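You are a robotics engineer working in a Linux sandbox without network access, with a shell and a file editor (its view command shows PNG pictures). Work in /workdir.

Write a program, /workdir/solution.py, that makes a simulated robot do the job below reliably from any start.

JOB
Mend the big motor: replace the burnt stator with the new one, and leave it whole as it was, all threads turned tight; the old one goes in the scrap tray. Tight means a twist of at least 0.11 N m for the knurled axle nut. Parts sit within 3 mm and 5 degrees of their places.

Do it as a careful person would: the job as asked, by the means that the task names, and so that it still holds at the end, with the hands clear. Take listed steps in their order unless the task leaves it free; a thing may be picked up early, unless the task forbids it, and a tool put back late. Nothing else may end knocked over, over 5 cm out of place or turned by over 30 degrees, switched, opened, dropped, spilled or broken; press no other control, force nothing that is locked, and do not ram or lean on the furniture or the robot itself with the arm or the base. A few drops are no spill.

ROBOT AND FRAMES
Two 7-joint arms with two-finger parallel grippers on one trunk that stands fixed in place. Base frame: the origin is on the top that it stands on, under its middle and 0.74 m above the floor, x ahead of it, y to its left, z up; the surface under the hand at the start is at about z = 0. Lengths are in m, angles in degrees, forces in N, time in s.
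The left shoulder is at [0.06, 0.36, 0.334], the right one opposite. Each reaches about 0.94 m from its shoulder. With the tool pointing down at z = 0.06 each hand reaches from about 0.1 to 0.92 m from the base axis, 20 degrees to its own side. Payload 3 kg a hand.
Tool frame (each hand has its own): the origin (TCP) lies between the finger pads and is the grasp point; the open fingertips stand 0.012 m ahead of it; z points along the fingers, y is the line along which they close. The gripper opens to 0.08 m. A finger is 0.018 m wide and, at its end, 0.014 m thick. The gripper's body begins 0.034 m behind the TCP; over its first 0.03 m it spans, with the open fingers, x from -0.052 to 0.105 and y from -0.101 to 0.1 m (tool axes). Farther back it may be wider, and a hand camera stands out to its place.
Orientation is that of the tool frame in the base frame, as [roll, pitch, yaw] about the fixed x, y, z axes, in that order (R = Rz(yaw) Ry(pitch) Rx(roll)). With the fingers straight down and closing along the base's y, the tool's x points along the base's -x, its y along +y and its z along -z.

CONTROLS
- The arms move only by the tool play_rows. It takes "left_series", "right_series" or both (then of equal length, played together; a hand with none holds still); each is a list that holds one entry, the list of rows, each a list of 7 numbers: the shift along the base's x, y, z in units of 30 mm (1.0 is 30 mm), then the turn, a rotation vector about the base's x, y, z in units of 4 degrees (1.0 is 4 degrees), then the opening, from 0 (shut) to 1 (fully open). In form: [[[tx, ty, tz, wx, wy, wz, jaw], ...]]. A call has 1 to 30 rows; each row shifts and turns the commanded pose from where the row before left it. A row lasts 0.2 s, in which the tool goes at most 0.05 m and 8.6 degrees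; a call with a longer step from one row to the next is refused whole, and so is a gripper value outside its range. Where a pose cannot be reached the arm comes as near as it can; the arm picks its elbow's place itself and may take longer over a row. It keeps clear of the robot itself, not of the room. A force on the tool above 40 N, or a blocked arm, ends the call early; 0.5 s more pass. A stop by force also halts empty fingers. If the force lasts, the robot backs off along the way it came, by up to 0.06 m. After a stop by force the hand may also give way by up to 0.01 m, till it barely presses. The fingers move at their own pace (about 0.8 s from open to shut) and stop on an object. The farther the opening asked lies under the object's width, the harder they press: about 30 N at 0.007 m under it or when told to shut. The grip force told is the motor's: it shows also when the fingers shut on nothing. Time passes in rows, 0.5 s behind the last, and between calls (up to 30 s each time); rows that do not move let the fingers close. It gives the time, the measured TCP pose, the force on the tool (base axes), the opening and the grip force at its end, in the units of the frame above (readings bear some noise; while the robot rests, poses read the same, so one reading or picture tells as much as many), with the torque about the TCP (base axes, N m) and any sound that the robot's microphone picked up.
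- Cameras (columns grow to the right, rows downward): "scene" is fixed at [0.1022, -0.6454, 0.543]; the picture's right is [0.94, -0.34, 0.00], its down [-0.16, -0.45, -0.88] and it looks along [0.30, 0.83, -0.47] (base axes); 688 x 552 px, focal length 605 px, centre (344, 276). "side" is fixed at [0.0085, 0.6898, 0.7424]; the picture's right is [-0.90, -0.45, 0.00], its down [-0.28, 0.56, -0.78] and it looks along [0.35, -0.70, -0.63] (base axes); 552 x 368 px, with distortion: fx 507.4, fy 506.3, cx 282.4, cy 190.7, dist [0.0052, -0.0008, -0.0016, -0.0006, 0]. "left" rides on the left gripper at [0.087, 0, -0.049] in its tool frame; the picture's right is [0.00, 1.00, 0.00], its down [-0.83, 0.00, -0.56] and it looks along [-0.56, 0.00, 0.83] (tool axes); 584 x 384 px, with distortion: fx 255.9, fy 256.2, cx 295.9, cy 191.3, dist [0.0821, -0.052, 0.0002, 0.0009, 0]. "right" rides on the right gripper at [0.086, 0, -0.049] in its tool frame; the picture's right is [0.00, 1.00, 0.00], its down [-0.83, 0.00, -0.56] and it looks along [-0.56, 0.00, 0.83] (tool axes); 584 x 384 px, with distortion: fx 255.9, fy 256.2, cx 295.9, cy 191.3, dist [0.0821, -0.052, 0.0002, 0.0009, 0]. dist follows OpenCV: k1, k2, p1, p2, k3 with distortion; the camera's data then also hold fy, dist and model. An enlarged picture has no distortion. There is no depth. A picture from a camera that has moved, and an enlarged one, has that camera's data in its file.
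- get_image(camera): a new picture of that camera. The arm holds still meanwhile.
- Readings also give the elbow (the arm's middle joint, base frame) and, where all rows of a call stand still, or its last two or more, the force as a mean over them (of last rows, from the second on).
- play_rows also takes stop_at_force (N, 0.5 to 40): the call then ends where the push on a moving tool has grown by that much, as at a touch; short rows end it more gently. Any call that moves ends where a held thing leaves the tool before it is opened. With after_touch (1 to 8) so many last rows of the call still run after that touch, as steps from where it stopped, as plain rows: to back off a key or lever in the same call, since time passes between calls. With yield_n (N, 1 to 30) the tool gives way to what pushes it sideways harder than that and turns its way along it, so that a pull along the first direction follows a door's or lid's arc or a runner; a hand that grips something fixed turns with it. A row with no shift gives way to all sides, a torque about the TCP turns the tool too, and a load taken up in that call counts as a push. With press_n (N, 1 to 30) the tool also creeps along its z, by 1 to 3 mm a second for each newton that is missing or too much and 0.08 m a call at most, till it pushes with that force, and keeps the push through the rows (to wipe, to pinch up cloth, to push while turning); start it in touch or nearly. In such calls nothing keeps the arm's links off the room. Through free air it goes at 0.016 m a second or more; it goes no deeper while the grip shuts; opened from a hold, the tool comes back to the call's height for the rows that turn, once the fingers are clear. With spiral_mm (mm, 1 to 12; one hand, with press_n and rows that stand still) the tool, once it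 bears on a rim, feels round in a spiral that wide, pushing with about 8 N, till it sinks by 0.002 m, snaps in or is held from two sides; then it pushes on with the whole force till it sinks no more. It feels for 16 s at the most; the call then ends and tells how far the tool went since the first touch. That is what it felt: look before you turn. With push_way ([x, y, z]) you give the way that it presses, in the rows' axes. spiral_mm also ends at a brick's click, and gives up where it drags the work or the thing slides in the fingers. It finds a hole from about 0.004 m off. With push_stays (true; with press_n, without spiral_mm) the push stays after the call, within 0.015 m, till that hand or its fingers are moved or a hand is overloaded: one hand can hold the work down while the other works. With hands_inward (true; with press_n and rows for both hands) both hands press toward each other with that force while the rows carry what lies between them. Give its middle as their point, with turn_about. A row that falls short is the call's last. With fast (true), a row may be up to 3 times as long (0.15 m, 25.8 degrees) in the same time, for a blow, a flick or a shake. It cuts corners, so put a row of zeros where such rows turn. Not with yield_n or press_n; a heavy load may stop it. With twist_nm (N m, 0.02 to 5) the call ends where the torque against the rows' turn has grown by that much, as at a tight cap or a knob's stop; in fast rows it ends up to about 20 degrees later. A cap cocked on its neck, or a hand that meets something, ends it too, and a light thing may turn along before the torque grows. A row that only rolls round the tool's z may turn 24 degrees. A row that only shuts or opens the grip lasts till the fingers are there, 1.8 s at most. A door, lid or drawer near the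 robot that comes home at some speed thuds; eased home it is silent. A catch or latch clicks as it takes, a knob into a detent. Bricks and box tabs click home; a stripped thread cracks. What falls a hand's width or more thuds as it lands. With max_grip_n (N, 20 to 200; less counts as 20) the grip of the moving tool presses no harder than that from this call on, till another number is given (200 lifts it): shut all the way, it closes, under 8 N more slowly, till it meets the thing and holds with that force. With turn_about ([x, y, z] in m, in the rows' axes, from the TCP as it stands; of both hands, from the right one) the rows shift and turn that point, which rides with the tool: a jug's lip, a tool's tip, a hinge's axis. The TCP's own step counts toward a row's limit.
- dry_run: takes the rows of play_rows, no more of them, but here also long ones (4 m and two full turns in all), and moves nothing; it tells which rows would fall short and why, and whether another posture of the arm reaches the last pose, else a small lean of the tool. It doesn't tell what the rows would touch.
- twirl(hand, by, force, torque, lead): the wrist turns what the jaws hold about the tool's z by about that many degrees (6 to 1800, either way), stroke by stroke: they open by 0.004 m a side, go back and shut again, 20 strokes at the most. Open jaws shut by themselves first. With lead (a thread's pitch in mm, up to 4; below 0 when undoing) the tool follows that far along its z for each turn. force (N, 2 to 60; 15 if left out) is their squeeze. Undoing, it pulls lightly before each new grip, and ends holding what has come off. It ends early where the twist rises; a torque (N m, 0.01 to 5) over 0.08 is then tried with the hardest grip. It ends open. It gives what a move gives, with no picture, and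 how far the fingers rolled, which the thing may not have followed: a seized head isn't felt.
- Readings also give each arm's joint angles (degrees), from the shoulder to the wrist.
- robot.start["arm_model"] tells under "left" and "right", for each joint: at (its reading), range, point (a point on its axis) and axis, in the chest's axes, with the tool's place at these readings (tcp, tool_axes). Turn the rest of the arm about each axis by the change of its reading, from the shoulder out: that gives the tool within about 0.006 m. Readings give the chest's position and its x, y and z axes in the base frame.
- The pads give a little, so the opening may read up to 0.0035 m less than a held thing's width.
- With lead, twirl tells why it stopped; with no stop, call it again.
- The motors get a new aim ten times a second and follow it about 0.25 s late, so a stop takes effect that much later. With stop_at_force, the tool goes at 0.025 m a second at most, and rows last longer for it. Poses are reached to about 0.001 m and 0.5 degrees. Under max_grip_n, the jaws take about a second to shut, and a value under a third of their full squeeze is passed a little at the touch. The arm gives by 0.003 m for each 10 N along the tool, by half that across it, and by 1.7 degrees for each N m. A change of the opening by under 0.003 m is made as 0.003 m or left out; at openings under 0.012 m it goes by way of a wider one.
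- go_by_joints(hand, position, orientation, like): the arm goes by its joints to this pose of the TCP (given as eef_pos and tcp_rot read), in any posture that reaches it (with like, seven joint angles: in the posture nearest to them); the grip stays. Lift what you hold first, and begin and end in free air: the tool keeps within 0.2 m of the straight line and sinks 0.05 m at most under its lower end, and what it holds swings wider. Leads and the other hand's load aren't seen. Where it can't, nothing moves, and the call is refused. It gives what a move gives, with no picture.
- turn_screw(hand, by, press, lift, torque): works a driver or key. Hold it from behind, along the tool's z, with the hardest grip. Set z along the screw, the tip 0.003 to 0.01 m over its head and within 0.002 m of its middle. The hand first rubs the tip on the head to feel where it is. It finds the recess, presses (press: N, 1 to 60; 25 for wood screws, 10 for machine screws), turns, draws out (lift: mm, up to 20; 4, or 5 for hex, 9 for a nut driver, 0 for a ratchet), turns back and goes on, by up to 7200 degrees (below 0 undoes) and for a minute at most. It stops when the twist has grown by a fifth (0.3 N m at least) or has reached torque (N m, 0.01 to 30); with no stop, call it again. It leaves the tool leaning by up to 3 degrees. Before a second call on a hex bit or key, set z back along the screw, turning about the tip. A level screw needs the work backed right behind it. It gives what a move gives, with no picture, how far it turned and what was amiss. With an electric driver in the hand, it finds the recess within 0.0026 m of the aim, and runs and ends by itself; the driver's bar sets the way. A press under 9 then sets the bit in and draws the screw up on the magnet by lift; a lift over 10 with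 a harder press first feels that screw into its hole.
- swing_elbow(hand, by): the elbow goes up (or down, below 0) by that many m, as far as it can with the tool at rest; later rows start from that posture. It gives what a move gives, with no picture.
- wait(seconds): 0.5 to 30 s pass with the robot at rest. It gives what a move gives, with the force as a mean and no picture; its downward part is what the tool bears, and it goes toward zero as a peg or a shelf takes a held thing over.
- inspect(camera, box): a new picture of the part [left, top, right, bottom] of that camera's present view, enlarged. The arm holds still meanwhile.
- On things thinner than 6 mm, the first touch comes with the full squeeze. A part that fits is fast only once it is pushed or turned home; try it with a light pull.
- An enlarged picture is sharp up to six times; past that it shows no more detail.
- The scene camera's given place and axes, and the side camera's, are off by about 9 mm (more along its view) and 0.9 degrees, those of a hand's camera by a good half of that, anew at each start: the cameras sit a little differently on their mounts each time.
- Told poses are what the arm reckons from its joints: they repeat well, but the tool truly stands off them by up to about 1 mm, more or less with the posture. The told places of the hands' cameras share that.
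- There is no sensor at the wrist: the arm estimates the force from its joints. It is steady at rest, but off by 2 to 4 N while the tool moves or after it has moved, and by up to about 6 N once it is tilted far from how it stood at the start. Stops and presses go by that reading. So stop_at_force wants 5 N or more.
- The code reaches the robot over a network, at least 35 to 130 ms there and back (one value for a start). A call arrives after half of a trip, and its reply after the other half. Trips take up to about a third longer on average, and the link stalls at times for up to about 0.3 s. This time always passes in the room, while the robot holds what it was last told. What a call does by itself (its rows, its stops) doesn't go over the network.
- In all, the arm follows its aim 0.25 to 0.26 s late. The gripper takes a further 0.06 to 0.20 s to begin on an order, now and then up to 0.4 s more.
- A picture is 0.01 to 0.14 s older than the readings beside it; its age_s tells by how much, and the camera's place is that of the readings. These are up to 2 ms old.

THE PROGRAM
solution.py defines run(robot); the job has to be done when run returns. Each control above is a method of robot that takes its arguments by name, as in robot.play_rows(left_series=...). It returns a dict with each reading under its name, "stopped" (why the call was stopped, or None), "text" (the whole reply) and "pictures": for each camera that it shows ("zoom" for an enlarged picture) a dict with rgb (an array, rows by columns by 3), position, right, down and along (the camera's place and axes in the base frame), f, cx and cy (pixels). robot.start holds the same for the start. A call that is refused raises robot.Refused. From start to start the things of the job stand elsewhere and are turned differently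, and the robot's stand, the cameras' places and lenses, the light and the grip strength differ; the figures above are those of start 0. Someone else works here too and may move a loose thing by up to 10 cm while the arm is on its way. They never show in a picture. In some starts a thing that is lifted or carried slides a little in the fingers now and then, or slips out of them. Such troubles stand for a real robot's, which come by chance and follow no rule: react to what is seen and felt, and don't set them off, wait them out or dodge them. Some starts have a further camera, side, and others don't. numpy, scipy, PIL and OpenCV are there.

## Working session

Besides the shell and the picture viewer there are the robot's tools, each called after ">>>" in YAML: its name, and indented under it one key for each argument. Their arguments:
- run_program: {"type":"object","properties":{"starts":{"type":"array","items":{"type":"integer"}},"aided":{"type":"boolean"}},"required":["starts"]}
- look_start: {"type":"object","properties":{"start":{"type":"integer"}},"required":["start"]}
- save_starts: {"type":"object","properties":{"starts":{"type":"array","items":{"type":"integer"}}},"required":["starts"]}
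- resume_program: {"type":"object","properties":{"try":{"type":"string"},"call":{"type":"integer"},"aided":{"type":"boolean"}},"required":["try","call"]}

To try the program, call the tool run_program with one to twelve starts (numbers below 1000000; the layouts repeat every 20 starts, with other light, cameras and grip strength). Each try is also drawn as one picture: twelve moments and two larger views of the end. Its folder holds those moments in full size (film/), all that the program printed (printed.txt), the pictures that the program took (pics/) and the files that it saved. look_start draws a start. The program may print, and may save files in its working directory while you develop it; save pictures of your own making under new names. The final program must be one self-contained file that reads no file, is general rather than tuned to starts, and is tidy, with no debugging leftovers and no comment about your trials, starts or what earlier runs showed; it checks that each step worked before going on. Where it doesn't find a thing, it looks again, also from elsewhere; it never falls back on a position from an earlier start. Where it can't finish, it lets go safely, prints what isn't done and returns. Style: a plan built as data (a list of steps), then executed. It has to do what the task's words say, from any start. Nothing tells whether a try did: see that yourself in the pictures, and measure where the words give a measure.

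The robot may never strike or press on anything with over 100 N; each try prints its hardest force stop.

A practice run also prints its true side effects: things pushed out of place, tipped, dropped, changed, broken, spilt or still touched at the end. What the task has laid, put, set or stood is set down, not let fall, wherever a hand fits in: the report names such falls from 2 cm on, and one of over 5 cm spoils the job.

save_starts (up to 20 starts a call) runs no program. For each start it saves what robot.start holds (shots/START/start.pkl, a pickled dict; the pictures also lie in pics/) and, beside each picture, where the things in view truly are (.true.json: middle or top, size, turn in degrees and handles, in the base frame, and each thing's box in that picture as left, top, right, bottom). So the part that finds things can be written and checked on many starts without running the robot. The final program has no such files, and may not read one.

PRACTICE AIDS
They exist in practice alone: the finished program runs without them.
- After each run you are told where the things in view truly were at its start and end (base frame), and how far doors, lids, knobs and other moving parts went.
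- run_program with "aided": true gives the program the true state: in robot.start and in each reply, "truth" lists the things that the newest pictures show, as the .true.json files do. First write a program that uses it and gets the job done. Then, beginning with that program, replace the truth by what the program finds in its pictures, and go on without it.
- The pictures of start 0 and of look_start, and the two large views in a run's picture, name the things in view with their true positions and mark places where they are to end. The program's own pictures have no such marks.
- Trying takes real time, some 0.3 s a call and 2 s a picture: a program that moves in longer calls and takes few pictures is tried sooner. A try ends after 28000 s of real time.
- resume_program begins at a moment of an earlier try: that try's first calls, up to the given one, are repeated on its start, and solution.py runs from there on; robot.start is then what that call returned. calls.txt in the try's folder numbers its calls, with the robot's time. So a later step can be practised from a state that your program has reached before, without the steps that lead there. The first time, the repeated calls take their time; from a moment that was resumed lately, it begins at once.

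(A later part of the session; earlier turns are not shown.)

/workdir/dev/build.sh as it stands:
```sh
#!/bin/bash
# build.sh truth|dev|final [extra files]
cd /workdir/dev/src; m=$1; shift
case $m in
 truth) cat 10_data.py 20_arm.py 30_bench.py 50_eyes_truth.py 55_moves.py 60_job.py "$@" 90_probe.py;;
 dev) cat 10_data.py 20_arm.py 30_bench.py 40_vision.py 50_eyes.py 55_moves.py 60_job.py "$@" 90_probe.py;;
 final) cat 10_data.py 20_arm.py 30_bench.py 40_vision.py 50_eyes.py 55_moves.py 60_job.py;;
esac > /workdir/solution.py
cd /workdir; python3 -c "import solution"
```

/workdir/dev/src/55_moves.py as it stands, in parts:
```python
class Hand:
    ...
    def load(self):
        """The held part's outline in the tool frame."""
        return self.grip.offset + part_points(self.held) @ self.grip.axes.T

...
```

>>> run_program:
  starts: [233,235,236,238,239,294,297,386,314,317]

```text
start 233: the program ran to its end; ended at 846 s after 423 calls; force stops 0; side effects: none; picture: runs/062_start233/film.png
truly, at the start (base frame, m): new stator middle [0.26, -0.054, 0.007], turned -130.0 degrees; motor bell middle [0.241, 0.128, 0.07], turned -90.0 degrees; large black propeller middle [0.241, 0.127, 0.108], turned -90.0 degrees; lift scrap top [0.232, -0.175, 0.004], turned -113.0 degrees; motor leaflet middle [0.519, 0.175, 0.133], turned -95.0 degrees
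truly, at the end (base frame, m): new stator middle [0.241, 0.127, 0.056], turned -90.0 degrees; motor bell middle [0.242, 0.127, 0.07], turned -90.0 degrees; large black propeller middle [0.242, 0.127, 0.108], turned -90.0 degrees; burnt stator middle [0.234, -0.176, 0.011], turned 176.0 degrees; lift scrap top [0.232, -0.175, 0.004], turned -113.0 degrees; scrap tray middle [0.232, -0.175, 0.014], turned -113.0 degrees; main board middle [0.276, -0.443, 0.019], turned -2.0 degrees; motor leaflet middle [0.519, 0.175, 0.133], turned -95.0 degrees
step 1: move the left arm aside
step 2: look over the table
step 3: measure the motor and calibrate the hand camera on it
step 4: find the scrap tray
step 5: find the new stator
  looking for the new stator
step 6: pull off the propeller
step 7: unscrew the knurled nut
step 8: take off the red spacer
step 9: take off the bell
step 10: take off the bearing
step 11: take off the brass collar
step 12: put the burnt stator in the scrap tray
step 13: fit the new stator
step 14: fit the brass collar
step 15: fit the bearing
step 16: fit the bell
step 17: fit the red spacer
step 18: screw on the knurled nut and turn it tight
  the nut bears a twist of 0.18 N m
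step 19: push on the propeller
step 20: see that the burnt stator lies in the tray
step 21: take the hand clear
done: the motor is whole again with the new stator, and the burnt one is in the tray

start 235: the program ran to its end; ended at 987 s after 853 calls; force stops 0; side effects: none; picture: runs/062_start235/film.png
truly, at the start (base frame, m): new stator middle [0.124, -0.051, 0.007], turned 111.0 degrees; motor bell middle [0.291, 0.128, 0.07], turned -90.0 degrees; large black propeller middle [0.291, 0.128, 0.108], turned -90.0 degrees; lift scrap top [0.268, -0.135, 0.004], turned -125.0 degrees; motor leaflet middle [0.547, 0.033, 0.133], turned -74.0 degrees; scrap tray middle [0.268, -0.135, 0.014], turned -125.0 degrees
truly, at the end (base frame, m): new stator middle [0.291, 0.128, 0.056], turned 180.0 degrees; motor bell middle [0.29, 0.128, 0.07], turned -148.0 degrees; large black propeller middle [0.29, 0.128, 0.108], turned -90.0 degrees; burnt stator middle [0.267, -0.135, 0.011], turned -120.0 degrees; lift scrap top [0.268, -0.135, 0.004], turned -125.0 degrees; scrap tray middle [0.268, -0.135, 0.014], turned -125.0 degrees; motor leaflet middle [0.547, 0.033, 0.133], turned -74.0 degrees; main board middle [0.326, -0.442, 0.019], turned -2.0 degrees
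step 1: move the left arm aside
step 2: look over the table
step 3: measure the motor and calibrate the hand camera on it
step 4: find the scrap tray
step 5: find the new stator
  looking for the new stator
step 6: pull off the propeller
step 7: unscrew the knurled nut
step 8: take off the red spacer
step 9: take off the bell
step 10: take off the bearing
step 11: take off the brass collar
step 12: put the burnt stator in the scrap tray
step 13: fit the new stator
step 14: fit the brass collar
step 15: fit the bearing
step 16: fit the bell
step 17: fit the red spacer
step 18: screw on the knurled nut and turn it tight
  the nut bears a twist of 0.18 N m
step 19: push on the propeller
  looking for the propeller
  propeller: the hand did not get down round it
step 20: see that the burnt stator lies in the tray
step 21: take the hand clear
done: the motor is whole again with the new stator, and the burnt one is in the tray

start 236: the program ran to its end; ended at 1043 s after 763 calls; force stops 0; side effects: none; picture: runs/062_start236/film.png
truly, at the start (base frame, m): new stator middle [0.295, -0.088, 0.007], turned 84.0 degrees; motor bell middle [0.291, 0.078, 0.07], turned -90.0 degrees; large black propeller middle [0.291, 0.077, 0.108], turned -90.0 degrees; lift scrap top [0.158, -0.134, 0.004], turned -127.0 degrees; motor leaflet middle [0.499, 0.112, 0.133], turned -70.0 degrees
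truly, at the end (base frame, m): new stator middle [0.291, 0.077, 0.056], turned 180.0 degrees; motor bell middle [0.291, 0.077, 0.07], turned -91.0 degrees; large black propeller middle [0.291, 0.077, 0.108], turned -90.0 degrees; burnt stator middle [0.158, -0.133, 0.011], turned -89.0 degrees; lift scrap top [0.158, -0.134, 0.004], turned -127.0 degrees; scrap tray middle [0.158, -0.134, 0.014], turned -127.0 degrees; motor leaflet middle [0.499, 0.112, 0.133], turned -70.0 degrees
step 1: move the left arm aside
step 2: look over the table
step 3: measure the motor and calibrate the hand camera on it
step 4: find the scrap tray
step 5: find the new stator
  looking for the new stator
step 6: pull off the propeller
step 7: unscrew the knurled nut
step 8: take off the red spacer
step 9: take off the bell
step 10: take off the bearing
step 11: take off the brass collar
step 12: put the burnt stator in the scrap tray
step 13: fit the new stator
step 14: fit the brass collar
step 15: fit the bearing
  looking for the bearing
step 16: fit the bell
step 17: fit the red spacer
  red spacer: it slipped out of the fingers
  looking for the red spacer
step 18: screw on the knurled nut and turn it tight
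  knurled nut: it slipped out of the fingers
  looking for the knurled nut
  knurled nut: it slipped out of the fingers
  looking for the knurled nut
  the nut bears a twist of 0.18 N m
step 19: push on the propeller
step 20: see that the burnt stator lies in the tray
step 21: take the hand clear
done: the motor is whole again with the new stator, and the burnt one is in the tray

start 238: the program ran to its end; ended at 887 s after 445 calls; force stops 0; side effects: none; picture: runs/062_start238/film.png
truly, at the start (base frame, m): new stator middle [0.252, -0.138, 0.007], turned 165.0 degrees; motor bell middle [0.291, 0.128, 0.07], turned -90.0 degrees; large black propeller middle [0.291, 0.127, 0.108], turned -90.0 degrees; lift scrap top [0.355, -0.025, 0.004], turned -27.0 degrees; motor leaflet middle [0.583, -0.012, 0.133], turned -91.0 degrees; scrap tray middle [0.355, -0.025, 0.014], turned -27.0 degrees
truly, at the end (base frame, m): new stator middle [0.291, 0.127, 0.056], turned -180.0 degrees; motor bell middle [0.291, 0.127, 0.07], turned -31.0 degrees; large black propeller middle [0.291, 0.127, 0.108], turned -90.0 degrees; burnt stator middle [0.356, -0.026, 0.011], turned -117.0 degrees; lift scrap top [0.355, -0.025, 0.004], turned -27.0 degrees; scrap tray middle [0.355, -0.025, 0.014], turned -27.0 degrees; motor leaflet middle [0.583, -0.012, 0.133], turned -91.0 degrees
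step 1: move the left arm aside
step 2: look over the table
step 3: measure the motor and calibrate the hand camera on it
step 4: find the scrap tray
step 5: find the new stator
  looking for the new stator
step 6: pull off the propeller
step 7: unscrew the knurled nut
step 8: take off the red spacer
step 9: take off the bell
step 10: take off the bearing
step 11: take off the brass collar
step 12: put the burnt stator in the scrap tray
step 13: fit the new stator
step 14: fit the brass collar
step 15: fit the bearing
step 16: fit the bell
step 17: fit the red spacer
step 18: screw on the knurled nut and turn it tight
  the nut bears a twist of 0.18 N m
step 19: push on the propeller
step 20: see that the burnt stator lies in the tray
step 21: take the hand clear
done: the motor is whole again with the new stator, and the burnt one is in the tray

start 239: the program ran to its end; ended at 912 s after 450 calls; force stops 0; side effects: none; picture: runs/062_start239/film.png
truly, at the start (base frame, m): new stator middle [0.331, 0.057, 0.007], turned -137.0 degrees; motor bell middle [0.291, 0.228, 0.07], turned -90.0 degrees; large black propeller middle [0.291, 0.227, 0.108], turned -90.0 degrees; lift scrap top [0.168, -0.025, 0.004], turned -75.0 degrees; motor leaflet middle [0.548, 0.256, 0.133], turned -85.0 degrees
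truly, at the end (base frame, m): new stator middle [0.291, 0.227, 0.056], turned -150.0 degrees; motor bell middle [0.291, 0.227, 0.07], turned -119.0 degrees; large black propeller middle [0.291, 0.227, 0.108], turned -90.0 degrees; burnt stator middle [0.168, -0.025, 0.011], turned -68.0 degrees; lift scrap top [0.168, -0.025, 0.004], turned -75.0 degrees; scrap tray middle [0.168, -0.025, 0.014], turned -75.0 degrees; motor leaflet middle [0.548, 0.256, 0.133], turned -85.0 degrees
step 1: move the left arm aside
step 2: look over the table
step 3: measure the motor and calibrate the hand camera on it
step 4: find the scrap tray
step 5: find the new stator
  looking for the new stator
step 6: pull off the propeller
step 7: unscrew the knurled nut
step 8: take off the red spacer
step 9: take off the bell
step 10: take off the bearing
step 11: take off the brass collar
step 12: put the burnt stator in the scrap tray
step 13: fit the new stator
step 14: fit the brass collar
step 15: fit the bearing
step 16: fit the bell
step 17: fit the red spacer
step 18: screw on the knurled nut and turn it tight
  the nut bears a twist of 0.18 N m
step 19: push on the propeller
step 20: see that the burnt stator lies in the tray
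step 21: take the hand clear
done: the motor is whole again with the new stator, and the burnt one is in the tray

start 294: the program ran to its end; ended at 1329 s after 441 calls; force stops 0; side effects: none; picture: runs/062_start294/film.png
truly, at the start (base frame, m): new stator middle [0.186, 0.064, 0.007], turned -61.0 degrees; motor bell middle [0.191, 0.228, 0.07], turned -90.0 degrees; large black propeller middle [0.191, 0.227, 0.108], turned -90.0 degrees; lift scrap top [0.237, -0.051, 0.004], turned -107.0 degrees; motor leaflet middle [0.412, 0.321, 0.133], turned -76.0 degrees
truly, at the end (base frame, m): new stator middle [0.191, 0.228, 0.056], turned -120.0 degrees; motor bell middle [0.192, 0.227, 0.07], turned -87.0 degrees; large black propeller middle [0.192, 0.227, 0.108], turned -90.0 degrees; burnt stator middle [0.238, -0.05, 0.011], turned -128.0 degrees; lift scrap top [0.237, -0.051, 0.004], turned -107.0 degrees; scrap tray middle [0.237, -0.051, 0.014], turned -107.0 degrees; motor leaflet middle [0.412, 0.321, 0.133], turned -76.0 degrees; main board middle [0.226, -0.343, 0.019], turned -2.0 degrees
step 1: move the left arm aside
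step 2: look over the table
step 3: measure the motor and calibrate the hand camera on it
step 4: find the scrap tray
step 5: find the new stator
  looking for the new stator
step 6: pull off the propeller
step 7: unscrew the knurled nut
step 8: take off the red spacer
step 9: take off the bell
step 10: take off the bearing
step 11: take off the brass collar
step 12: put the burnt stator in the scrap tray
step 13: fit the new stator
step 14: fit the brass collar
step 15: fit the bearing
step 16: fit the bell
step 17: fit the red spacer
step 18: screw on the knurled nut and turn it tight
  the nut bears a twist of 0.18 N m
step 19: push on the propeller
step 20: see that the burnt stator lies in the tray
step 21: take the hand clear
done: the motor is whole again with the new stator, and the burnt one is in the tray

start 297: the program ran to its end; ended at 933 s after 489 calls; force stops 0; side effects: none; picture: runs/062_start297/film.png
truly, at the start (base frame, m): new stator middle [0.124, 0.126, 0.007], turned -16.0 degrees; motor bell middle [0.291, 0.278, 0.07], turned -90.0 degrees; large black propeller middle [0.291, 0.278, 0.108], turned -90.0 degrees; lift scrap top [0.234, 0.033, 0.004], turned 158.0 degrees; motor leaflet middle [0.595, 0.194, 0.133], turned -90.0 degrees
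truly, at the end (base frame, m): new stator middle [0.291, 0.278, 0.056], turned -60.0 degrees; motor bell middle [0.292, 0.278, 0.07], turned 31.0 degrees; large black propeller middle [0.292, 0.278, 0.108], turned -90.0 degrees; burnt stator middle [0.235, 0.033, 0.011], turned 0.0 degrees; lift scrap top [0.234, 0.033, 0.004], turned 158.0 degrees; scrap tray middle [0.234, 0.033, 0.014], turned 158.0 degrees; motor leaflet middle [0.595, 0.194, 0.133], turned -90.0 degrees
step 1: move the left arm aside
step 2: look over the table
step 3: measure the motor and calibrate the hand camera on it
step 4: find the scrap tray
step 5: find the new stator
  looking for the new stator
step 6: pull off the propeller
step 7: unscrew the knurled nut
step 8: take off the red spacer
step 9: take off the bell
step 10: take off the bearing
step 11: take off the brass collar
step 12: put the burnt stator in the scrap tray
step 13: fit the new stator
  looking for the new stator
step 14: fit the brass collar
step 15: fit the bearing
step 16: fit the bell
  bell: it slipped out of the fingers
  looking for the bell
step 17: fit the red spacer
step 18: screw on the knurled nut and turn it tight
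  the nut bears a twist of 0.18 N m
step 19: push on the propeller
step 20: see that the burnt stator lies in the tray
step 21: take the hand clear
done: the motor is whole again with the new stator, and the burnt one is in the tray

start 386: the program ran to its end; ended at 845 s after 430 calls; force stops 0; side effects: none; picture: runs/062_start386/film.png
truly, at the start (base frame, m): new stator middle [0.098, -0.04, 0.007], turned -47.0 degrees; motor bell middle [0.191, 0.178, 0.07], turned -90.0 degrees; large black propeller middle [0.191, 0.178, 0.108], turned -90.0 degrees; lift scrap top [0.225, -0.014, 0.004], turned -84.0 degrees; motor leaflet middle [0.432, 0.133, 0.133], turned -81.0 degrees; scrap tray middle [0.225, -0.014, 0.014], turned -84.0 degrees
truly, at the end (base frame, m): new stator middle [0.191, 0.177, 0.056], turned -30.0 degrees; motor bell middle [0.191, 0.177, 0.07], turned -87.0 degrees; large black propeller middle [0.191, 0.177, 0.108], turned -90.0 degrees; burnt stator middle [0.226, -0.014, 0.011], turned -119.0 degrees; lift scrap top [0.225, -0.014, 0.004], turned -84.0 degrees; scrap tray middle [0.225, -0.014, 0.014], turned -84.0 degrees; motor leaflet middle [0.432, 0.133, 0.133], turned -81.0 degrees
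step 1: move the left arm aside
step 2: look over the table
step 3: measure the motor and calibrate the hand camera on it
step 4: find the scrap tray
step 5: find the new stator
  looking for the new stator
step 6: pull off the propeller
step 7: unscrew the knurled nut
step 8: take off the red spacer
step 9: take off the bell
step 10: take off the bearing
step 11: take off the brass collar
step 12: put the burnt stator in the scrap tray
step 13: fit the new stator
step 14: fit the brass collar
step 15: fit the bearing
step 16: fit the bell
step 17: fit the red spacer
step 18: screw on the knurled nut and turn it tight
  the nut bears a twist of 0.18 N m
step 19: push on the propeller
step 20: see that the burnt stator lies in the tray
step 21: take the hand clear
done: the motor is whole again with the new stator, and the burnt one is in the tray

start 314: the program ran to its end; ended at 1282 s after 472 calls; force stops 0; side effects: none; picture: runs/062_start314/film.png
truly, at the start (base frame, m): new stator middle [0.186, 0.064, 0.007], turned -61.0 degrees; motor bell middle [0.191, 0.228, 0.07], turned -90.0 degrees; large black propeller middle [0.191, 0.227, 0.108], turned -90.0 degrees; lift scrap top [0.237, -0.051, 0.004], turned -107.0 degrees; motor leaflet middle [0.412, 0.321, 0.133], turned -76.0 degrees
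truly, at the end (base frame, m): new stator middle [0.191, 0.227, 0.056], turned -120.0 degrees; motor bell middle [0.191, 0.227, 0.07], turned -91.0 degrees; large black propeller middle [0.191, 0.227, 0.108], turned -90.0 degrees; burnt stator middle [0.237, -0.05, 0.011], turned -128.0 degrees; lift scrap top [0.237, -0.051, 0.004], turned -107.0 degrees; scrap tray middle [0.237, -0.051, 0.014], turned -107.0 degrees; motor leaflet middle [0.412, 0.321, 0.133], turned -76.0 degrees; main board middle [0.226, -0.343, 0.019], turned -2.0 degrees
step 1: move the left arm aside
step 2: look over the table
step 3: measure the motor and calibrate the hand camera on it
step 4: find the scrap tray
step 5: find the new stator
  looking for the new stator
step 6: pull off the propeller
step 7: unscrew the knurled nut
step 8: take off the red spacer
step 9: take off the bell
  bell: the arm has no way there
  bell: the arm has no way there
step 10: take off the bearing
step 11: take off the brass collar
step 12: put the burnt stator in the scrap tray
step 13: fit the new stator
step 14: fit the brass collar
step 15: fit the bearing
step 16: fit the bell
step 17: fit the red spacer
step 18: screw on the knurled nut and turn it tight
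  the nut bears a twist of 0.15 N m
step 19: push on the propeller
step 20: see that the burnt stator lies in the tray
step 21: take the hand clear
done: the motor is whole again with the new stator, and the burnt one is in the tray

start 317: the program ran to its end; ended at 870 s after 440 calls; force stops 0; side effects: none; picture: runs/062_start317/film.png
truly, at the start (base frame, m): new stator middle [0.124, 0.126, 0.007], turned -16.0 degrees; motor bell middle [0.291, 0.278, 0.07], turned -90.0 degrees; large black propeller middle [0.291, 0.278, 0.108], turned -90.0 degrees; lift scrap top [0.234, 0.033, 0.004], turned 158.0 degrees; motor leaflet middle [0.595, 0.194, 0.133], turned -90.0 degrees
truly, at the end (base frame, m): new stator middle [0.291, 0.278, 0.056], turned -30.0 degrees; motor bell middle [0.291, 0.278, 0.07], turned 30.0 degrees; large black propeller middle [0.291, 0.278, 0.108], turned -90.0 degrees; burnt stator middle [0.236, 0.031, 0.011], turned 1.0 degrees; lift scrap top [0.234, 0.033, 0.004], turned 158.0 degrees; scrap tray middle [0.234, 0.033, 0.014], turned 158.0 degrees; motor leaflet middle [0.595, 0.194, 0.133], turned -90.0 degrees
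step 1: move the left arm aside
step 2: look over the table
step 3: measure the motor and calibrate the hand camera on it
step 4: find the scrap tray
step 5: find the new stator
  looking for the new stator
step 6: pull off the propeller
step 7: unscrew the knurled nut
step 8: take off the red spacer
step 9: take off the bell
step 10: take off the bearing
step 11: take off the brass collar
step 12: put the burnt stator in the scrap tray
step 13: fit the new stator
step 14: fit the brass collar
step 15: fit the bearing
step 16: fit the bell
step 17: fit the red spacer
step 18: screw on the knurled nut and turn it tight
  the nut bears a twist of 0.18 N m
step 19: push on the propeller
step 20: see that the burnt stator lies in the tray
step 21: take the hand clear
done: the motor is whole again with the new stator, and the burnt one is in the tray
```

View /workdir/runs/062_start314/film.png

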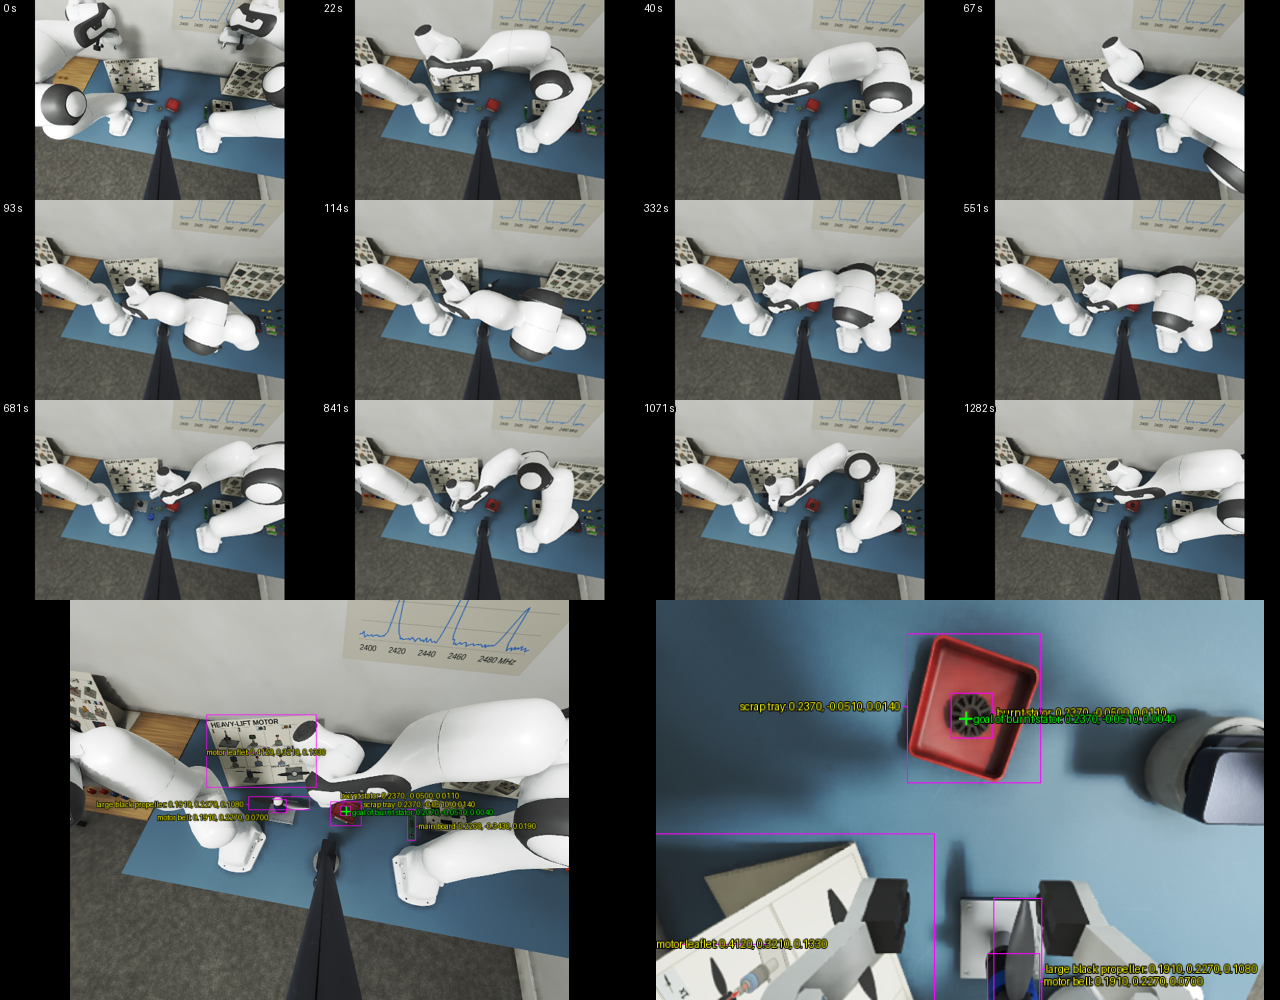

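```bash
cd /workdir/runs/062_start314 && head -c 1500 calls.txt; echo; wc -l calls.txt; sed -n 130,200p calls.txt | cut -c1-200
```

```text
1 2.5 s go_by_joints
2 4.5 s go_by_joints
3 6.5 s go_by_joints
4 6.6 s dry_run
5 6.7 s dry_run
6 10.2 s play_rows
7 11.6 s play_rows
8 11.7 s get_image
9 11.8 s dry_run
10 11.9 s dry_run
11 14.1 s play_rows
12 14.2 s get_image
13 14.3 s dry_run
14 14.4 s dry_run
15 16.6 s play_rows
16 16.6 s get_image
17 16.7 s dry_run
18 16.8 s dry_run
19 18.0 s play_rows
20 19.6 s play_rows
21 19.7 s get_image
22 19.8 s dry_run
23 19.9 s dry_run
24 21.9 s play_rows
25 21.9 s get_image
26 22.0 s dry_run
27 22.1 s dry_run
28 24.1 s play_rows
29 25.3 s play_rows
30 25.4 s get_image
31 26.5 s dry_run
32 26.6 s dry_run
33 28.4 s play_rows
34 28.5 s get_image
35 28.7 s dry_run
36 28.8 s dry_run
37 30.0 s play_rows
38 31.8 s play_rows
39 31.9 s get_image
40 32.0 s dry_run
41 32.1 s dry_run
42 33.5 s play_rows
43 36.3 s play_rows
44 36.4 s inspect
45 36.5 s dry_run
46 36.6 s dry_run
47 40.2 s play_rows
48 42.0 s play_rows
49 42.0 s inspect
50 42.1 s dry_run
51 42.2 s dry_run
52 45.6 s play_rows
53 45.7 s inspect
54 45.8 s dry_run
55 45.9 s dry_run
56 49.3 s play_rows
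57 49.4 s inspect
58 49.6 s dry_run
59 49.7 s dry_run
60 54.8 s dry_run
61 54.9 s dry_run
62 57.1 s play_rows
63 60.6 s play_rows
64 60.7 s get_image
65 61.0 s dry_run
66 61.1 s dry_run
67 62.3 s play_rows
68 64.1 s play_rows
69 64.2 s get_image
70 64.5 s dry_run
71 64.6 s dry_run
72 66.6 s play_rows
73 68.7 s play_rows
74 68.8 s inspect
75 71.1 s inspect
76 71.4 s dry_run
77 71.5 s dry_run
78 73.4 s play_rows
79 75.8 s play_rows
80 75
472 calls.txt
130 589.0 s play_rows
131 590.4 s play_rows
132 591.9 s play_rows
133 592.0 s inspect
134 592.2 s dry_run
135 592.3 s dry_run
136 593.9 s play_rows
137 595.9 s play_rows
138 596.0 s inspect
139 597.5 s play_rows
140 598.7 s play_rows
141 601.2 s play_rows
142 602.8 s play_rows
143 605.4 s play_rows
144 606.9 s dry_run
145 607.0 s dry_run
146 608.5 s play_rows
147 610.1 s play_rows
148 610.2 s inspect
149 613.0 s play_rows
150 614.6 s play_rows
151 616.2 s play_rows
152 616.3 s inspect
153 616.6 s dry_run
154 616.7 s dry_run
155 618.3 s play_rows
156 619.9 s play_rows
157 620.0 s inspect
158 621.9 s play_rows
159 623.0 s play_rows
160 626.6 s play_rows
161 628.2 s play_rows
162 632.6 s play_rows
163 633.6 s dry_run
164 633.7 s dry_run
165 633.8 s dry_run
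166 633.9 s dry_run
167 634.0 s dry_run
168 634.1 s dry_run
169 634.2 s dry_run
170 634.4 s dry_run
171 634.5 s dry_run
172 634.6 s dry_run
173 634.7 s dry_run
174 634.9 s dry_run
175 635.6 s play_rows
176 635.8 s dry_run
177 636.8 s dry_run
178 636.9 s dry_run
179 637.0 s dry_run
180 637.1 s dry_run
181 637.2 s dry_run
182 637.3 s dry_run
183 637.5 s dry_run
184 637.6 s dry_run
185 637.7 s dry_run
186 637.8 s dry_run
187 637.9 s dry_run
188 638.0 s dry_run
189 638.8 s play_rows
190 638.9 s dry_run
191 640.0 s dry_run
192 640.1 s dry_run
193 640.2 s dry_run
194 640.3 s dry_run
195 641.7 s play_rows
196 643.7 s play_rows
197 646.3 s play_rows
198 646.4 s inspect
199 649.3 s play_rows
200 650.7 s play_rows
```

```bash
cd /workdir/dev && ./build.sh dev
```

```text
(no output)
```

>>> run_program:
  starts: [314,235,334,354,374,394]
  aided: true

```text
start 314: the program ran to its end; ended at 1256 s after 446 calls; force stops 0; side effects: none; picture: runs/063_start314/film.png
truly, at the start (base frame, m): new stator middle [0.186, 0.064, 0.007], turned -61.0 degrees; motor bell middle [0.191, 0.228, 0.07], turned -90.0 degrees; large black propeller middle [0.191, 0.227, 0.108], turned -90.0 degrees; lift scrap top [0.237, -0.051, 0.004], turned -107.0 degrees; motor leaflet middle [0.412, 0.321, 0.133], turned -76.0 degrees
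truly, at the end (base frame, m): new stator middle [0.191, 0.227, 0.056], turned -90.0 degrees; motor bell middle [0.191, 0.228, 0.07], turned -91.0 degrees; large black propeller middle [0.191, 0.228, 0.108], turned -90.0 degrees; burnt stator middle [0.238, -0.049, 0.011], turned -128.0 degrees; lift scrap top [0.237, -0.051, 0.004], turned -107.0 degrees; scrap tray middle [0.237, -0.051, 0.014], turned -107.0 degrees; motor leaflet middle [0.412, 0.321, 0.133], turned -76.0 degrees; main board middle [0.226, -0.343, 0.019], turned -2.0 degrees
6 HANDWRONG 96 propeller [-2.1612  0.991  -2.1928]
8 HANDWRONG 148 red spacer [-1.8916  0.8286 -2.1801]
10 HANDWRONG 186 bearing [-0.7253  1.393  -3.2013]
11 HANDWRONG 207 brass collar [ 0.3907  1.5368 -2.6252]
calls 446, pictures 73, real 533 s, cpu 42 s

start 235: the program ran to its end; ended at 1297 s after 754 calls; force stops 0; side effects: none; picture: runs/063_start235/film.png
truly, at the start (base frame, m): new stator middle [0.124, -0.051, 0.007], turned 111.0 degrees; motor bell middle [0.291, 0.128, 0.07], turned -90.0 degrees; large black propeller middle [0.291, 0.128, 0.108], turned -90.0 degrees; lift scrap top [0.268, -0.135, 0.004], turned -125.0 degrees; motor leaflet middle [0.547, 0.033, 0.133], turned -74.0 degrees; scrap tray middle [0.268, -0.135, 0.014], turned -125.0 degrees
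truly, at the end (base frame, m): new stator middle [0.291, 0.128, 0.056], turned -180.0 degrees; motor bell middle [0.291, 0.128, 0.07], turned -149.0 degrees; large black propeller middle [0.291, 0.128, 0.108], turned -90.0 degrees; burnt stator middle [0.266, -0.135, 0.011], turned -123.0 degrees; lift scrap top [0.268, -0.135, 0.004], turned -125.0 degrees; scrap tray middle [0.268, -0.135, 0.014], turned -125.0 degrees; motor leaflet middle [0.547, 0.033, 0.133], turned -74.0 degrees; main board middle [0.326, -0.442, 0.019], turned -2.0 degrees
7 knurled nut: it slipped out of the fingers
calls 754, pictures 214, real 705 s, cpu 224 s

start 334: the program ran to its end; ended at 1208 s after 428 calls; force stops 0; side effects: none; picture: runs/063_start334/film.png
truly, at the start (base frame, m): new stator middle [0.186, 0.064, 0.007], turned -61.0 degrees; motor bell middle [0.191, 0.228, 0.07], turned -90.0 degrees; large black propeller middle [0.191, 0.227, 0.108], turned -90.0 degrees; lift scrap top [0.237, -0.051, 0.004], turned -107.0 degrees; motor leaflet middle [0.412, 0.321, 0.133], turned -76.0 degrees
truly, at the end (base frame, m): new stator middle [0.191, 0.227, 0.056], turned -29.0 degrees; motor bell middle [0.191, 0.227, 0.07], turned -59.0 degrees; large black propeller middle [0.191, 0.227, 0.108], turned -91.0 degrees; burnt stator middle [0.239, -0.052, 0.011], turned -128.0 degrees; lift scrap top [0.237, -0.051, 0.004], turned -107.0 degrees; scrap tray middle [0.237, -0.051, 0.014], turned -107.0 degrees; motor leaflet middle [0.412, 0.321, 0.133], turned -76.0 degrees; main board middle [0.226, -0.343, 0.019], turned -2.0 degrees
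calls 428, pictures 73, real 502 s, cpu 31 s

start 354: the program ran to its end; ended at 1278 s after 448 calls; force stops 0; side effects: none; picture: runs/063_start354/film.png
truly, at the start (base frame, m): new stator middle [0.186, 0.064, 0.007], turned -61.0 degrees; motor bell middle [0.191, 0.228, 0.07], turned -90.0 degrees; large black propeller middle [0.191, 0.227, 0.108], turned -90.0 degrees; lift scrap top [0.237, -0.051, 0.004], turned -107.0 degrees; motor leaflet middle [0.412, 0.321, 0.133], turned -76.0 degrees
truly, at the end (base frame, m): new stator middle [0.191, 0.227, 0.056], turned -120.0 degrees; motor bell middle [0.191, 0.227, 0.07], turned -61.0 degrees; large black propeller middle [0.191, 0.227, 0.108], turned -90.0 degrees; burnt stator middle [0.237, -0.051, 0.011], turned -128.0 degrees; lift scrap top [0.238, -0.051, 0.004], turned -107.0 degrees; scrap tray middle [0.238, -0.051, 0.014], turned -107.0 degrees; motor leaflet middle [0.412, 0.321, 0.133], turned -76.0 degrees; main board middle [0.226, -0.343, 0.019], turned -2.0 degrees
calls 448, pictures 73, real 525 s, cpu 32 s

start 374: the program ran to its end; ended at 1284 s after 462 calls; force stops 0; side effects: none; picture: runs/063_start374/film.png
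truly, at the start (base frame, m): new stator middle [0.186, 0.064, 0.007], turned -61.0 degrees; motor bell middle [0.191, 0.228, 0.07], turned -90.0 degrees; large black propeller middle [0.191, 0.227, 0.108], turned -90.0 degrees; lift scrap top [0.237, -0.051, 0.004], turned -107.0 degrees; motor leaflet middle [0.412, 0.321, 0.133], turned -76.0 degrees
truly, at the end (base frame, m): new stator middle [0.191, 0.227, 0.056], turned -30.0 degrees; motor bell middle [0.191, 0.227, 0.07], turned -62.0 degrees; large black propeller middle [0.191, 0.227, 0.108], turned -90.0 degrees; burnt stator middle [0.238, -0.05, 0.011], turned -128.0 degrees; lift scrap top [0.237, -0.051, 0.004], turned -107.0 degrees; scrap tray middle [0.237, -0.051, 0.014], turned -107.0 degrees; motor leaflet middle [0.412, 0.321, 0.133], turned -76.0 degrees; main board middle [0.226, -0.343, 0.019], turned -2.0 degrees
calls 462, pictures 81, real 535 s, cpu 39 s

start 394: the program ran to its end; ended at 1249 s after 434 calls; force stops 0; side effects: none; picture: runs/063_start394/film.png
truly, at the start (base frame, m): new stator middle [0.186, 0.064, 0.007], turned -61.0 degrees; motor bell middle [0.191, 0.228, 0.07], turned -90.0 degrees; large black propeller middle [0.191, 0.227, 0.108], turned -90.0 degrees; lift scrap top [0.237, -0.051, 0.004], turned -107.0 degrees; motor leaflet middle [0.412, 0.321, 0.133], turned -76.0 degrees
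truly, at the end (base frame, m): new stator middle [0.191, 0.228, 0.056], turned -30.0 degrees; motor bell middle [0.191, 0.227, 0.07], turned -60.0 degrees; large black propeller middle [0.191, 0.227, 0.108], turned -91.0 degrees; burnt stator middle [0.237, -0.05, 0.011], turned -129.0 degrees; lift scrap top [0.237, -0.051, 0.004], turned -107.0 degrees; scrap tray middle [0.237, -0.051, 0.014], turned -107.0 degrees; motor leaflet middle [0.412, 0.321, 0.133], turned -76.0 degrees; main board middle [0.226, -0.343, 0.019], turned -2.0 degrees
calls 434, pictures 73, real 519 s, cpu 31 s
```

```bash
cd /workdir/runs/063_start235 && awk '/^step 7/,/^step 8/' log.txt | grep -v "^  .measure" | cut -c1-190 | uniq | awk 'NR<40 || /looking|WRONG|MISSED|slip|hand|arm/ {print NR": "$0}' | head -90
```

```text
1: step 7: unscrew the knurled nut
2:   .place 113 knurled nut (array([0.29  , 0.1277, 0.105 ]), 0, 0, True) ([0.291, 0.128, 0.105], -90.0, 0)
3:   HEARD ['heard: thud'] call 126
4:   knurled nut: it slipped out of the fingers
5:   looking for the knurled nut
6:   .place 135 knurled nut (array([0.4275, 0.059 , 0.0079]), 168, 10, False) ([0.429, 0.059, 0.01], -79.0, 26)
7:   WRONG 135 knurled nut [-1.5438 -0.0239 -2.1462] 10 26
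8:   .place 137 knurled nut None ([0.429, 0.059, 0.01], -79.0, 26)
9:   .place 138 knurled nut (array([0.4278, 0.0591, 0.009 ]), 177, 17, False) ([0.429, 0.059, 0.01], -79.0, 26)
10:   WRONG 138 knurled nut [-1.1687  0.142  -0.9889] 17 26
11:   .place 143 knurled nut (array([0.4282, 0.0591, 0.01  ]), -177, 24, False) ([0.429, 0.059, 0.01], -79.0, 26)
12:   .place 148 knurled nut (array([0.4282, 0.0591, 0.0103]), -177, 27, False) ([0.429, 0.059, 0.01], -79.0, 26)
13:   .place 154 knurled nut (array([0.4144, 0.0603, 0.0425]), -3, 0, False) ([0.429, 0.059, 0.01], -79.0, 26)
14:   WRONG 154 knurled nut [-14.5548   1.2538  32.5426] 0 26
15:   .place 156 knurled nut None ([0.429, 0.059, 0.01], -79.0, 26)
16:   .place 157 knurled nut (array([0.4276, 0.0591, 0.0089]), 179, 17, False) ([0.429, 0.059, 0.01], -79.0, 26)
17:   WRONG 157 knurled nut [-1.4475  0.1037 -1.0502] 17 26
18:   .place 162 knurled nut (array([0.4285, 0.0589, 0.0103]), -177, 27, False) ([0.429, 0.059, 0.01], -79.0, 26)
19:   .place 167 knurled nut (array([0.4275, 0.0591, 0.0091]), -174, 18, False) ([0.429, 0.059, 0.01], -79.0, 26)
20:   .place 174 knurled nut None ([0.429, 0.059, 0.01], -79.0, 26)
21:   .place 176 knurled nut None None
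22:   .place 178 knurled nut None ([0.429, 0.059, 0.01], -79.0, 26)
23:   .place 184 knurled nut None ([0.429, 0.059, 0.01], -79.0, 26)
24:   .place 186 knurled nut None ([0.429, 0.059, 0.01], -79.0, 26)
25:   .place 188 knurled nut None ([0.429, 0.059, 0.01], -79.0, 26)
26:   .place 193 knurled nut (array([0.4274, 0.0589, 0.008 ]), 173, 11, False) ([0.429, 0.059, 0.01], -79.0, 26)
27:   WRONG 193 knurled nut [-1.5812 -0.0792 -1.9768] 11 26
28:   .place 195 knurled nut None ([0.429, 0.059, 0.01], -79.0, 26)
29:   .place 196 knurled nut (array([0.4277, 0.0592, 0.0088]), -177, 16, False) ([0.429, 0.059, 0.01], -79.0, 26)
30:   WRONG 196 knurled nut [-1.3168  0.1519 -1.1881] 16 26
31:   .place 201 knurled nut (array([0.428 , 0.0591, 0.01  ]), -179, 25, False) ([0.429, 0.059, 0.01], -79.0, 26)
32:   .place 205 knurled nut (array([0.4282, 0.0592, 0.0103]), -177, 27, False) ([0.429, 0.059, 0.01], -79.0, 26)
33:   .place 211 knurled nut (array([0.4257, 0.0591, 0.006 ]), -5, 0, False) ([0.429, 0.059, 0.01], -79.0, 26)
34:   WRONG 211 knurled nut [-3.3472  0.1282 -4.    ] 0 26
35:   .place 213 knurled nut None ([0.429, 0.059, 0.01], -79.0, 26)
36:   .place 215 knurled nut None ([0.429, 0.059, 0.01], -79.0, 26)
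37:   .place 220 knurled nut (array([0.428 , 0.0593, 0.0098]), -169, 23, False) ([0.429, 0.059, 0.01], -79.0, 26)
38:   .place 227 knurled nut None None
39:   .place 229 knurled nut None None
57:   knurled nut: it slipped out of the fingers
58:   looking for the knurled nut
60:   WRONG 330 knurled nut [-2.6969  0.6501 -3.5   ] 0 19
64:   WRONG 339 knurled nut [-1.6575  0.4586 -2.022 ] 8 19
66:   WRONG 345 knurled nut [-0.9037  1.0177 -3.5   ] 0 19
78:   WRONG 384 knurled nut [-3.3068  0.5408 -3.5   ] 0 19
82:   WRONG 393 knurled nut [-1.4873  0.7766 -1.6281] 10 19
84:   WRONG 399 knurled nut [-15.8754   0.8286  33.8674] 0 19
86:   WRONG 400 knurled nut [-1.2121  1.0157 -3.5   ] 0 19
89:   WRONG 407 knurled nut [-1.7152  0.7788 -1.5511] 11 19
91:   WRONG 412 knurled nut [-1.6098  0.8447 -1.8361] 9 19
```

```bash
cd /workdir/runs/063_start235 && awk '/^step 7/,/^step 8/' log.txt | cut -c1-170 | sed -n 1,40p; echo ...; awk '/^step 7/,/^step 8/' log.txt | grep -v "^  .measure" | cut -c1-170 | grep -v "None None" | sed -n 38,130p; python3 - <<'E'
import pickle,cv2,numpy as np
L=pickle.load(open('shots.pkl','rb'))
sel=[s for s in L if s['n'] in (134,135,143,148,162,330,345,393)]
ims=[cv2.resize(cv2.imdecode(s['pic']['rgb'],1)[...,::-1],(400,263)) for s in sel]
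while len(ims)%4: ims.append(ims[0]*0)
cv2.imwrite('/tmp/n235.png',np.vstack([np.hstack(ims[i:i+4]) for i in range(0,len(ims),4)]))
print([s['n'] for s in sel])
E
```

```text
step 7: unscrew the knurled nut
  .measure knurled nut 0.58
  .place 113 knurled nut (array([0.29  , 0.1277, 0.105 ]), 0, 0, True) ([0.291, 0.128, 0.105], -90.0, 0)
  HEARD ['heard: thud'] call 126
  knurled nut: it slipped out of the fingers
  looking for the knurled nut
  .measure knurled nut 0.64
  .place 135 knurled nut (array([0.4275, 0.059 , 0.0079]), 168, 10, False) ([0.429, 0.059, 0.01], -79.0, 26)
  WRONG 135 knurled nut [-1.5438 -0.0239 -2.1462] 10 26
  .measure knurled nut 0.27
  .measure knurled nut 0.23
  .place 137 knurled nut None ([0.429, 0.059, 0.01], -79.0, 26)
  .measure knurled nut 0.65
  .place 138 knurled nut (array([0.4278, 0.0591, 0.009 ]), 177, 17, False) ([0.429, 0.059, 0.01], -79.0, 26)
  WRONG 138 knurled nut [-1.1687  0.142  -0.9889] 17 26
  .measure knurled nut 0.42
  .place 143 knurled nut (array([0.4282, 0.0591, 0.01  ]), -177, 24, False) ([0.429, 0.059, 0.01], -79.0, 26)
  .measure knurled nut 0.46
  .place 148 knurled nut (array([0.4282, 0.0591, 0.0103]), -177, 27, False) ([0.429, 0.059, 0.01], -79.0, 26)
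  .measure knurled nut 0.5
  .place 154 knurled nut (array([0.4144, 0.0603, 0.0425]), -3, 0, False) ([0.429, 0.059, 0.01], -79.0, 26)
  WRONG 154 knurled nut [-14.5548   1.2538  32.5426] 0 26
  .measure knurled nut 0.26
  .measure knurled nut 0.37
  .place 156 knurled nut None ([0.429, 0.059, 0.01], -79.0, 26)
  .measure knurled nut 0.67
  .place 157 knurled nut (array([0.4276, 0.0591, 0.0089]), 179, 17, False) ([0.429, 0.059, 0.01], -79.0, 26)
  WRONG 157 knurled nut [-1.4475  0.1037 -1.0502] 17 26
  .measure knurled nut 0.43
  .place 162 knurled nut (array([0.4285, 0.0589, 0.0103]), -177, 27, False) ([0.429, 0.059, 0.01], -79.0, 26)
  .measure knurled nut 0.44
  .place 167 knurled nut (array([0.4275, 0.0591, 0.0091]), -174, 18, False) ([0.429, 0.059, 0.01], -79.0, 26)
  .measure knurled nut 0.27
  .measure knurled nut 0.37
  .place 174 knurled nut None ([0.429, 0.059, 0.01], -79.0, 26)
  .measure knurled nut 0.22
  .measure knurled nut 0.29
  .place 176 knurled nut None None
  .measure knurled nut 0.28
  .measure knurled nut 0.41
...
  .place 276 knurled nut (array([ 0.5874, -0.1128,  0.0125]), 15, 59, False) None
  .place 284 knurled nut None ([0.429, 0.059, 0.01], -79.0, 26)
  .place 312 knurled nut (array([0.4283, 0.059 , 0.0105]), -175, 28, False) ([0.429, 0.059, 0.01], -79.0, 26)
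  knurled nut: it slipped out of the fingers
  looking for the knurled nut
  .place 330 knurled nut (array([0.4253, 0.0587, 0.006 ]), 9, 0, False) ([0.428, 0.058, 0.009], -83.0, 19)
  WRONG 330 knurled nut [-2.6969  0.6501 -3.5   ] 0 19
  .place 332 knurled nut None ([0.428, 0.058, 0.009], -83.0, 19)
  .place 334 knurled nut None ([0.428, 0.058, 0.009], -83.0, 19)
  .place 339 knurled nut (array([0.4263, 0.0585, 0.0075]), -179, 8, False) ([0.428, 0.058, 0.009], -83.0, 19)
  WRONG 339 knurled nut [-1.6575  0.4586 -2.022 ] 8 19
  .place 345 knurled nut (array([0.4271, 0.059 , 0.006 ]), 2, 0, False) ([0.428, 0.058, 0.009], -83.0, 19)
  WRONG 345 knurled nut [-0.9037  1.0177 -3.5   ] 0 19
  .place 346 knurled nut (array([0.4274, 0.0589, 0.0094]), -178, 20, False) ([0.428, 0.058, 0.009], -83.0, 19)
  .place 348 knurled nut None ([0.428, 0.058, 0.009], -83.0, 19)
  .place 353 knurled nut (array([0.4264, 0.059 , 0.0083]), -165, 13, False) ([0.428, 0.058, 0.009], -83.0, 19)
  .place 358 knurled nut (array([0.4267, 0.059 , 0.0084]), -162, 13, False) ([0.428, 0.058, 0.009], -83.0, 19)
  .place 365 knurled nut None ([0.428, 0.058, 0.009], -83.0, 19)
  .place 369 knurled nut None ([0.428, 0.058, 0.009], -83.0, 19)
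  .place 375 knurled nut None ([0.428, 0.058, 0.009], -83.0, 19)
  .place 377 knurled nut None ([0.428, 0.058, 0.009], -83.0, 19)
  .place 379 knurled nut None ([0.428, 0.058, 0.009], -83.0, 19)
  .place 384 knurled nut (array([0.4247, 0.0585, 0.006 ]), -2, 0, False) ([0.428, 0.058, 0.009], -83.0, 19)
  WRONG 384 knurled nut [-3.3068  0.5408 -3.5   ] 0 19
  .place 386 knurled nut None ([0.428, 0.058, 0.009], -83.0, 19)
  .place 388 knurled nut None ([0.428, 0.058, 0.009], -83.0, 19)
  .place 393 knurled nut (array([0.4265, 0.0588, 0.0079]), -170, 10, False) ([0.428, 0.058, 0.009], -83.0, 19)
  WRONG 393 knurled nut [-1.4873  0.7766 -1.6281] 10 19
  .place 399 knurled nut (array([0.4121, 0.0588, 0.0434]), -15, 0, False) ([0.428, 0.058, 0.009], -83.0, 19)
  WRONG 399 knurled nut [-15.8754   0.8286  33.8674] 0 19
  .place 400 knurled nut (array([0.4268, 0.059 , 0.006 ]), 1, 0, False) ([0.428, 0.058, 0.009], -83.0, 19)
  WRONG 400 knurled nut [-1.2121  1.0157 -3.5   ] 0 19
  .place 402 knurled nut None ([0.428, 0.058, 0.009], -83.0, 19)
  .place 407 knurled nut (array([0.4263, 0.0588, 0.0079]), -169, 11, False) ([0.428, 0.058, 0.009], -83.0, 19)
  WRONG 407 knurled nut [-1.7152  0.7788 -1.5511] 11 19
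  .place 412 knurled nut (array([0.4264, 0.0588, 0.0077]), -172, 9, False) ([0.428, 0.058, 0.009], -83.0, 19)
  WRONG 412 knurled nut [-1.6098  0.8447 -1.8361] 9 19
  .place 417 knurled nut (array([0.4272, 0.059 , 0.0091]), -166, 18, False) ([0.428, 0.058, 0.009], -83.0, 19)
  .place 430 knurled nut (array([0.3777, 0.0304, 0.006 ]), -188, 0, False) ([0.378, 0.03, 0.006], -98.0, 0)
step 8: take off the red spacer
[134, 135, 143, 148, 162, 330, 345, 393]
```

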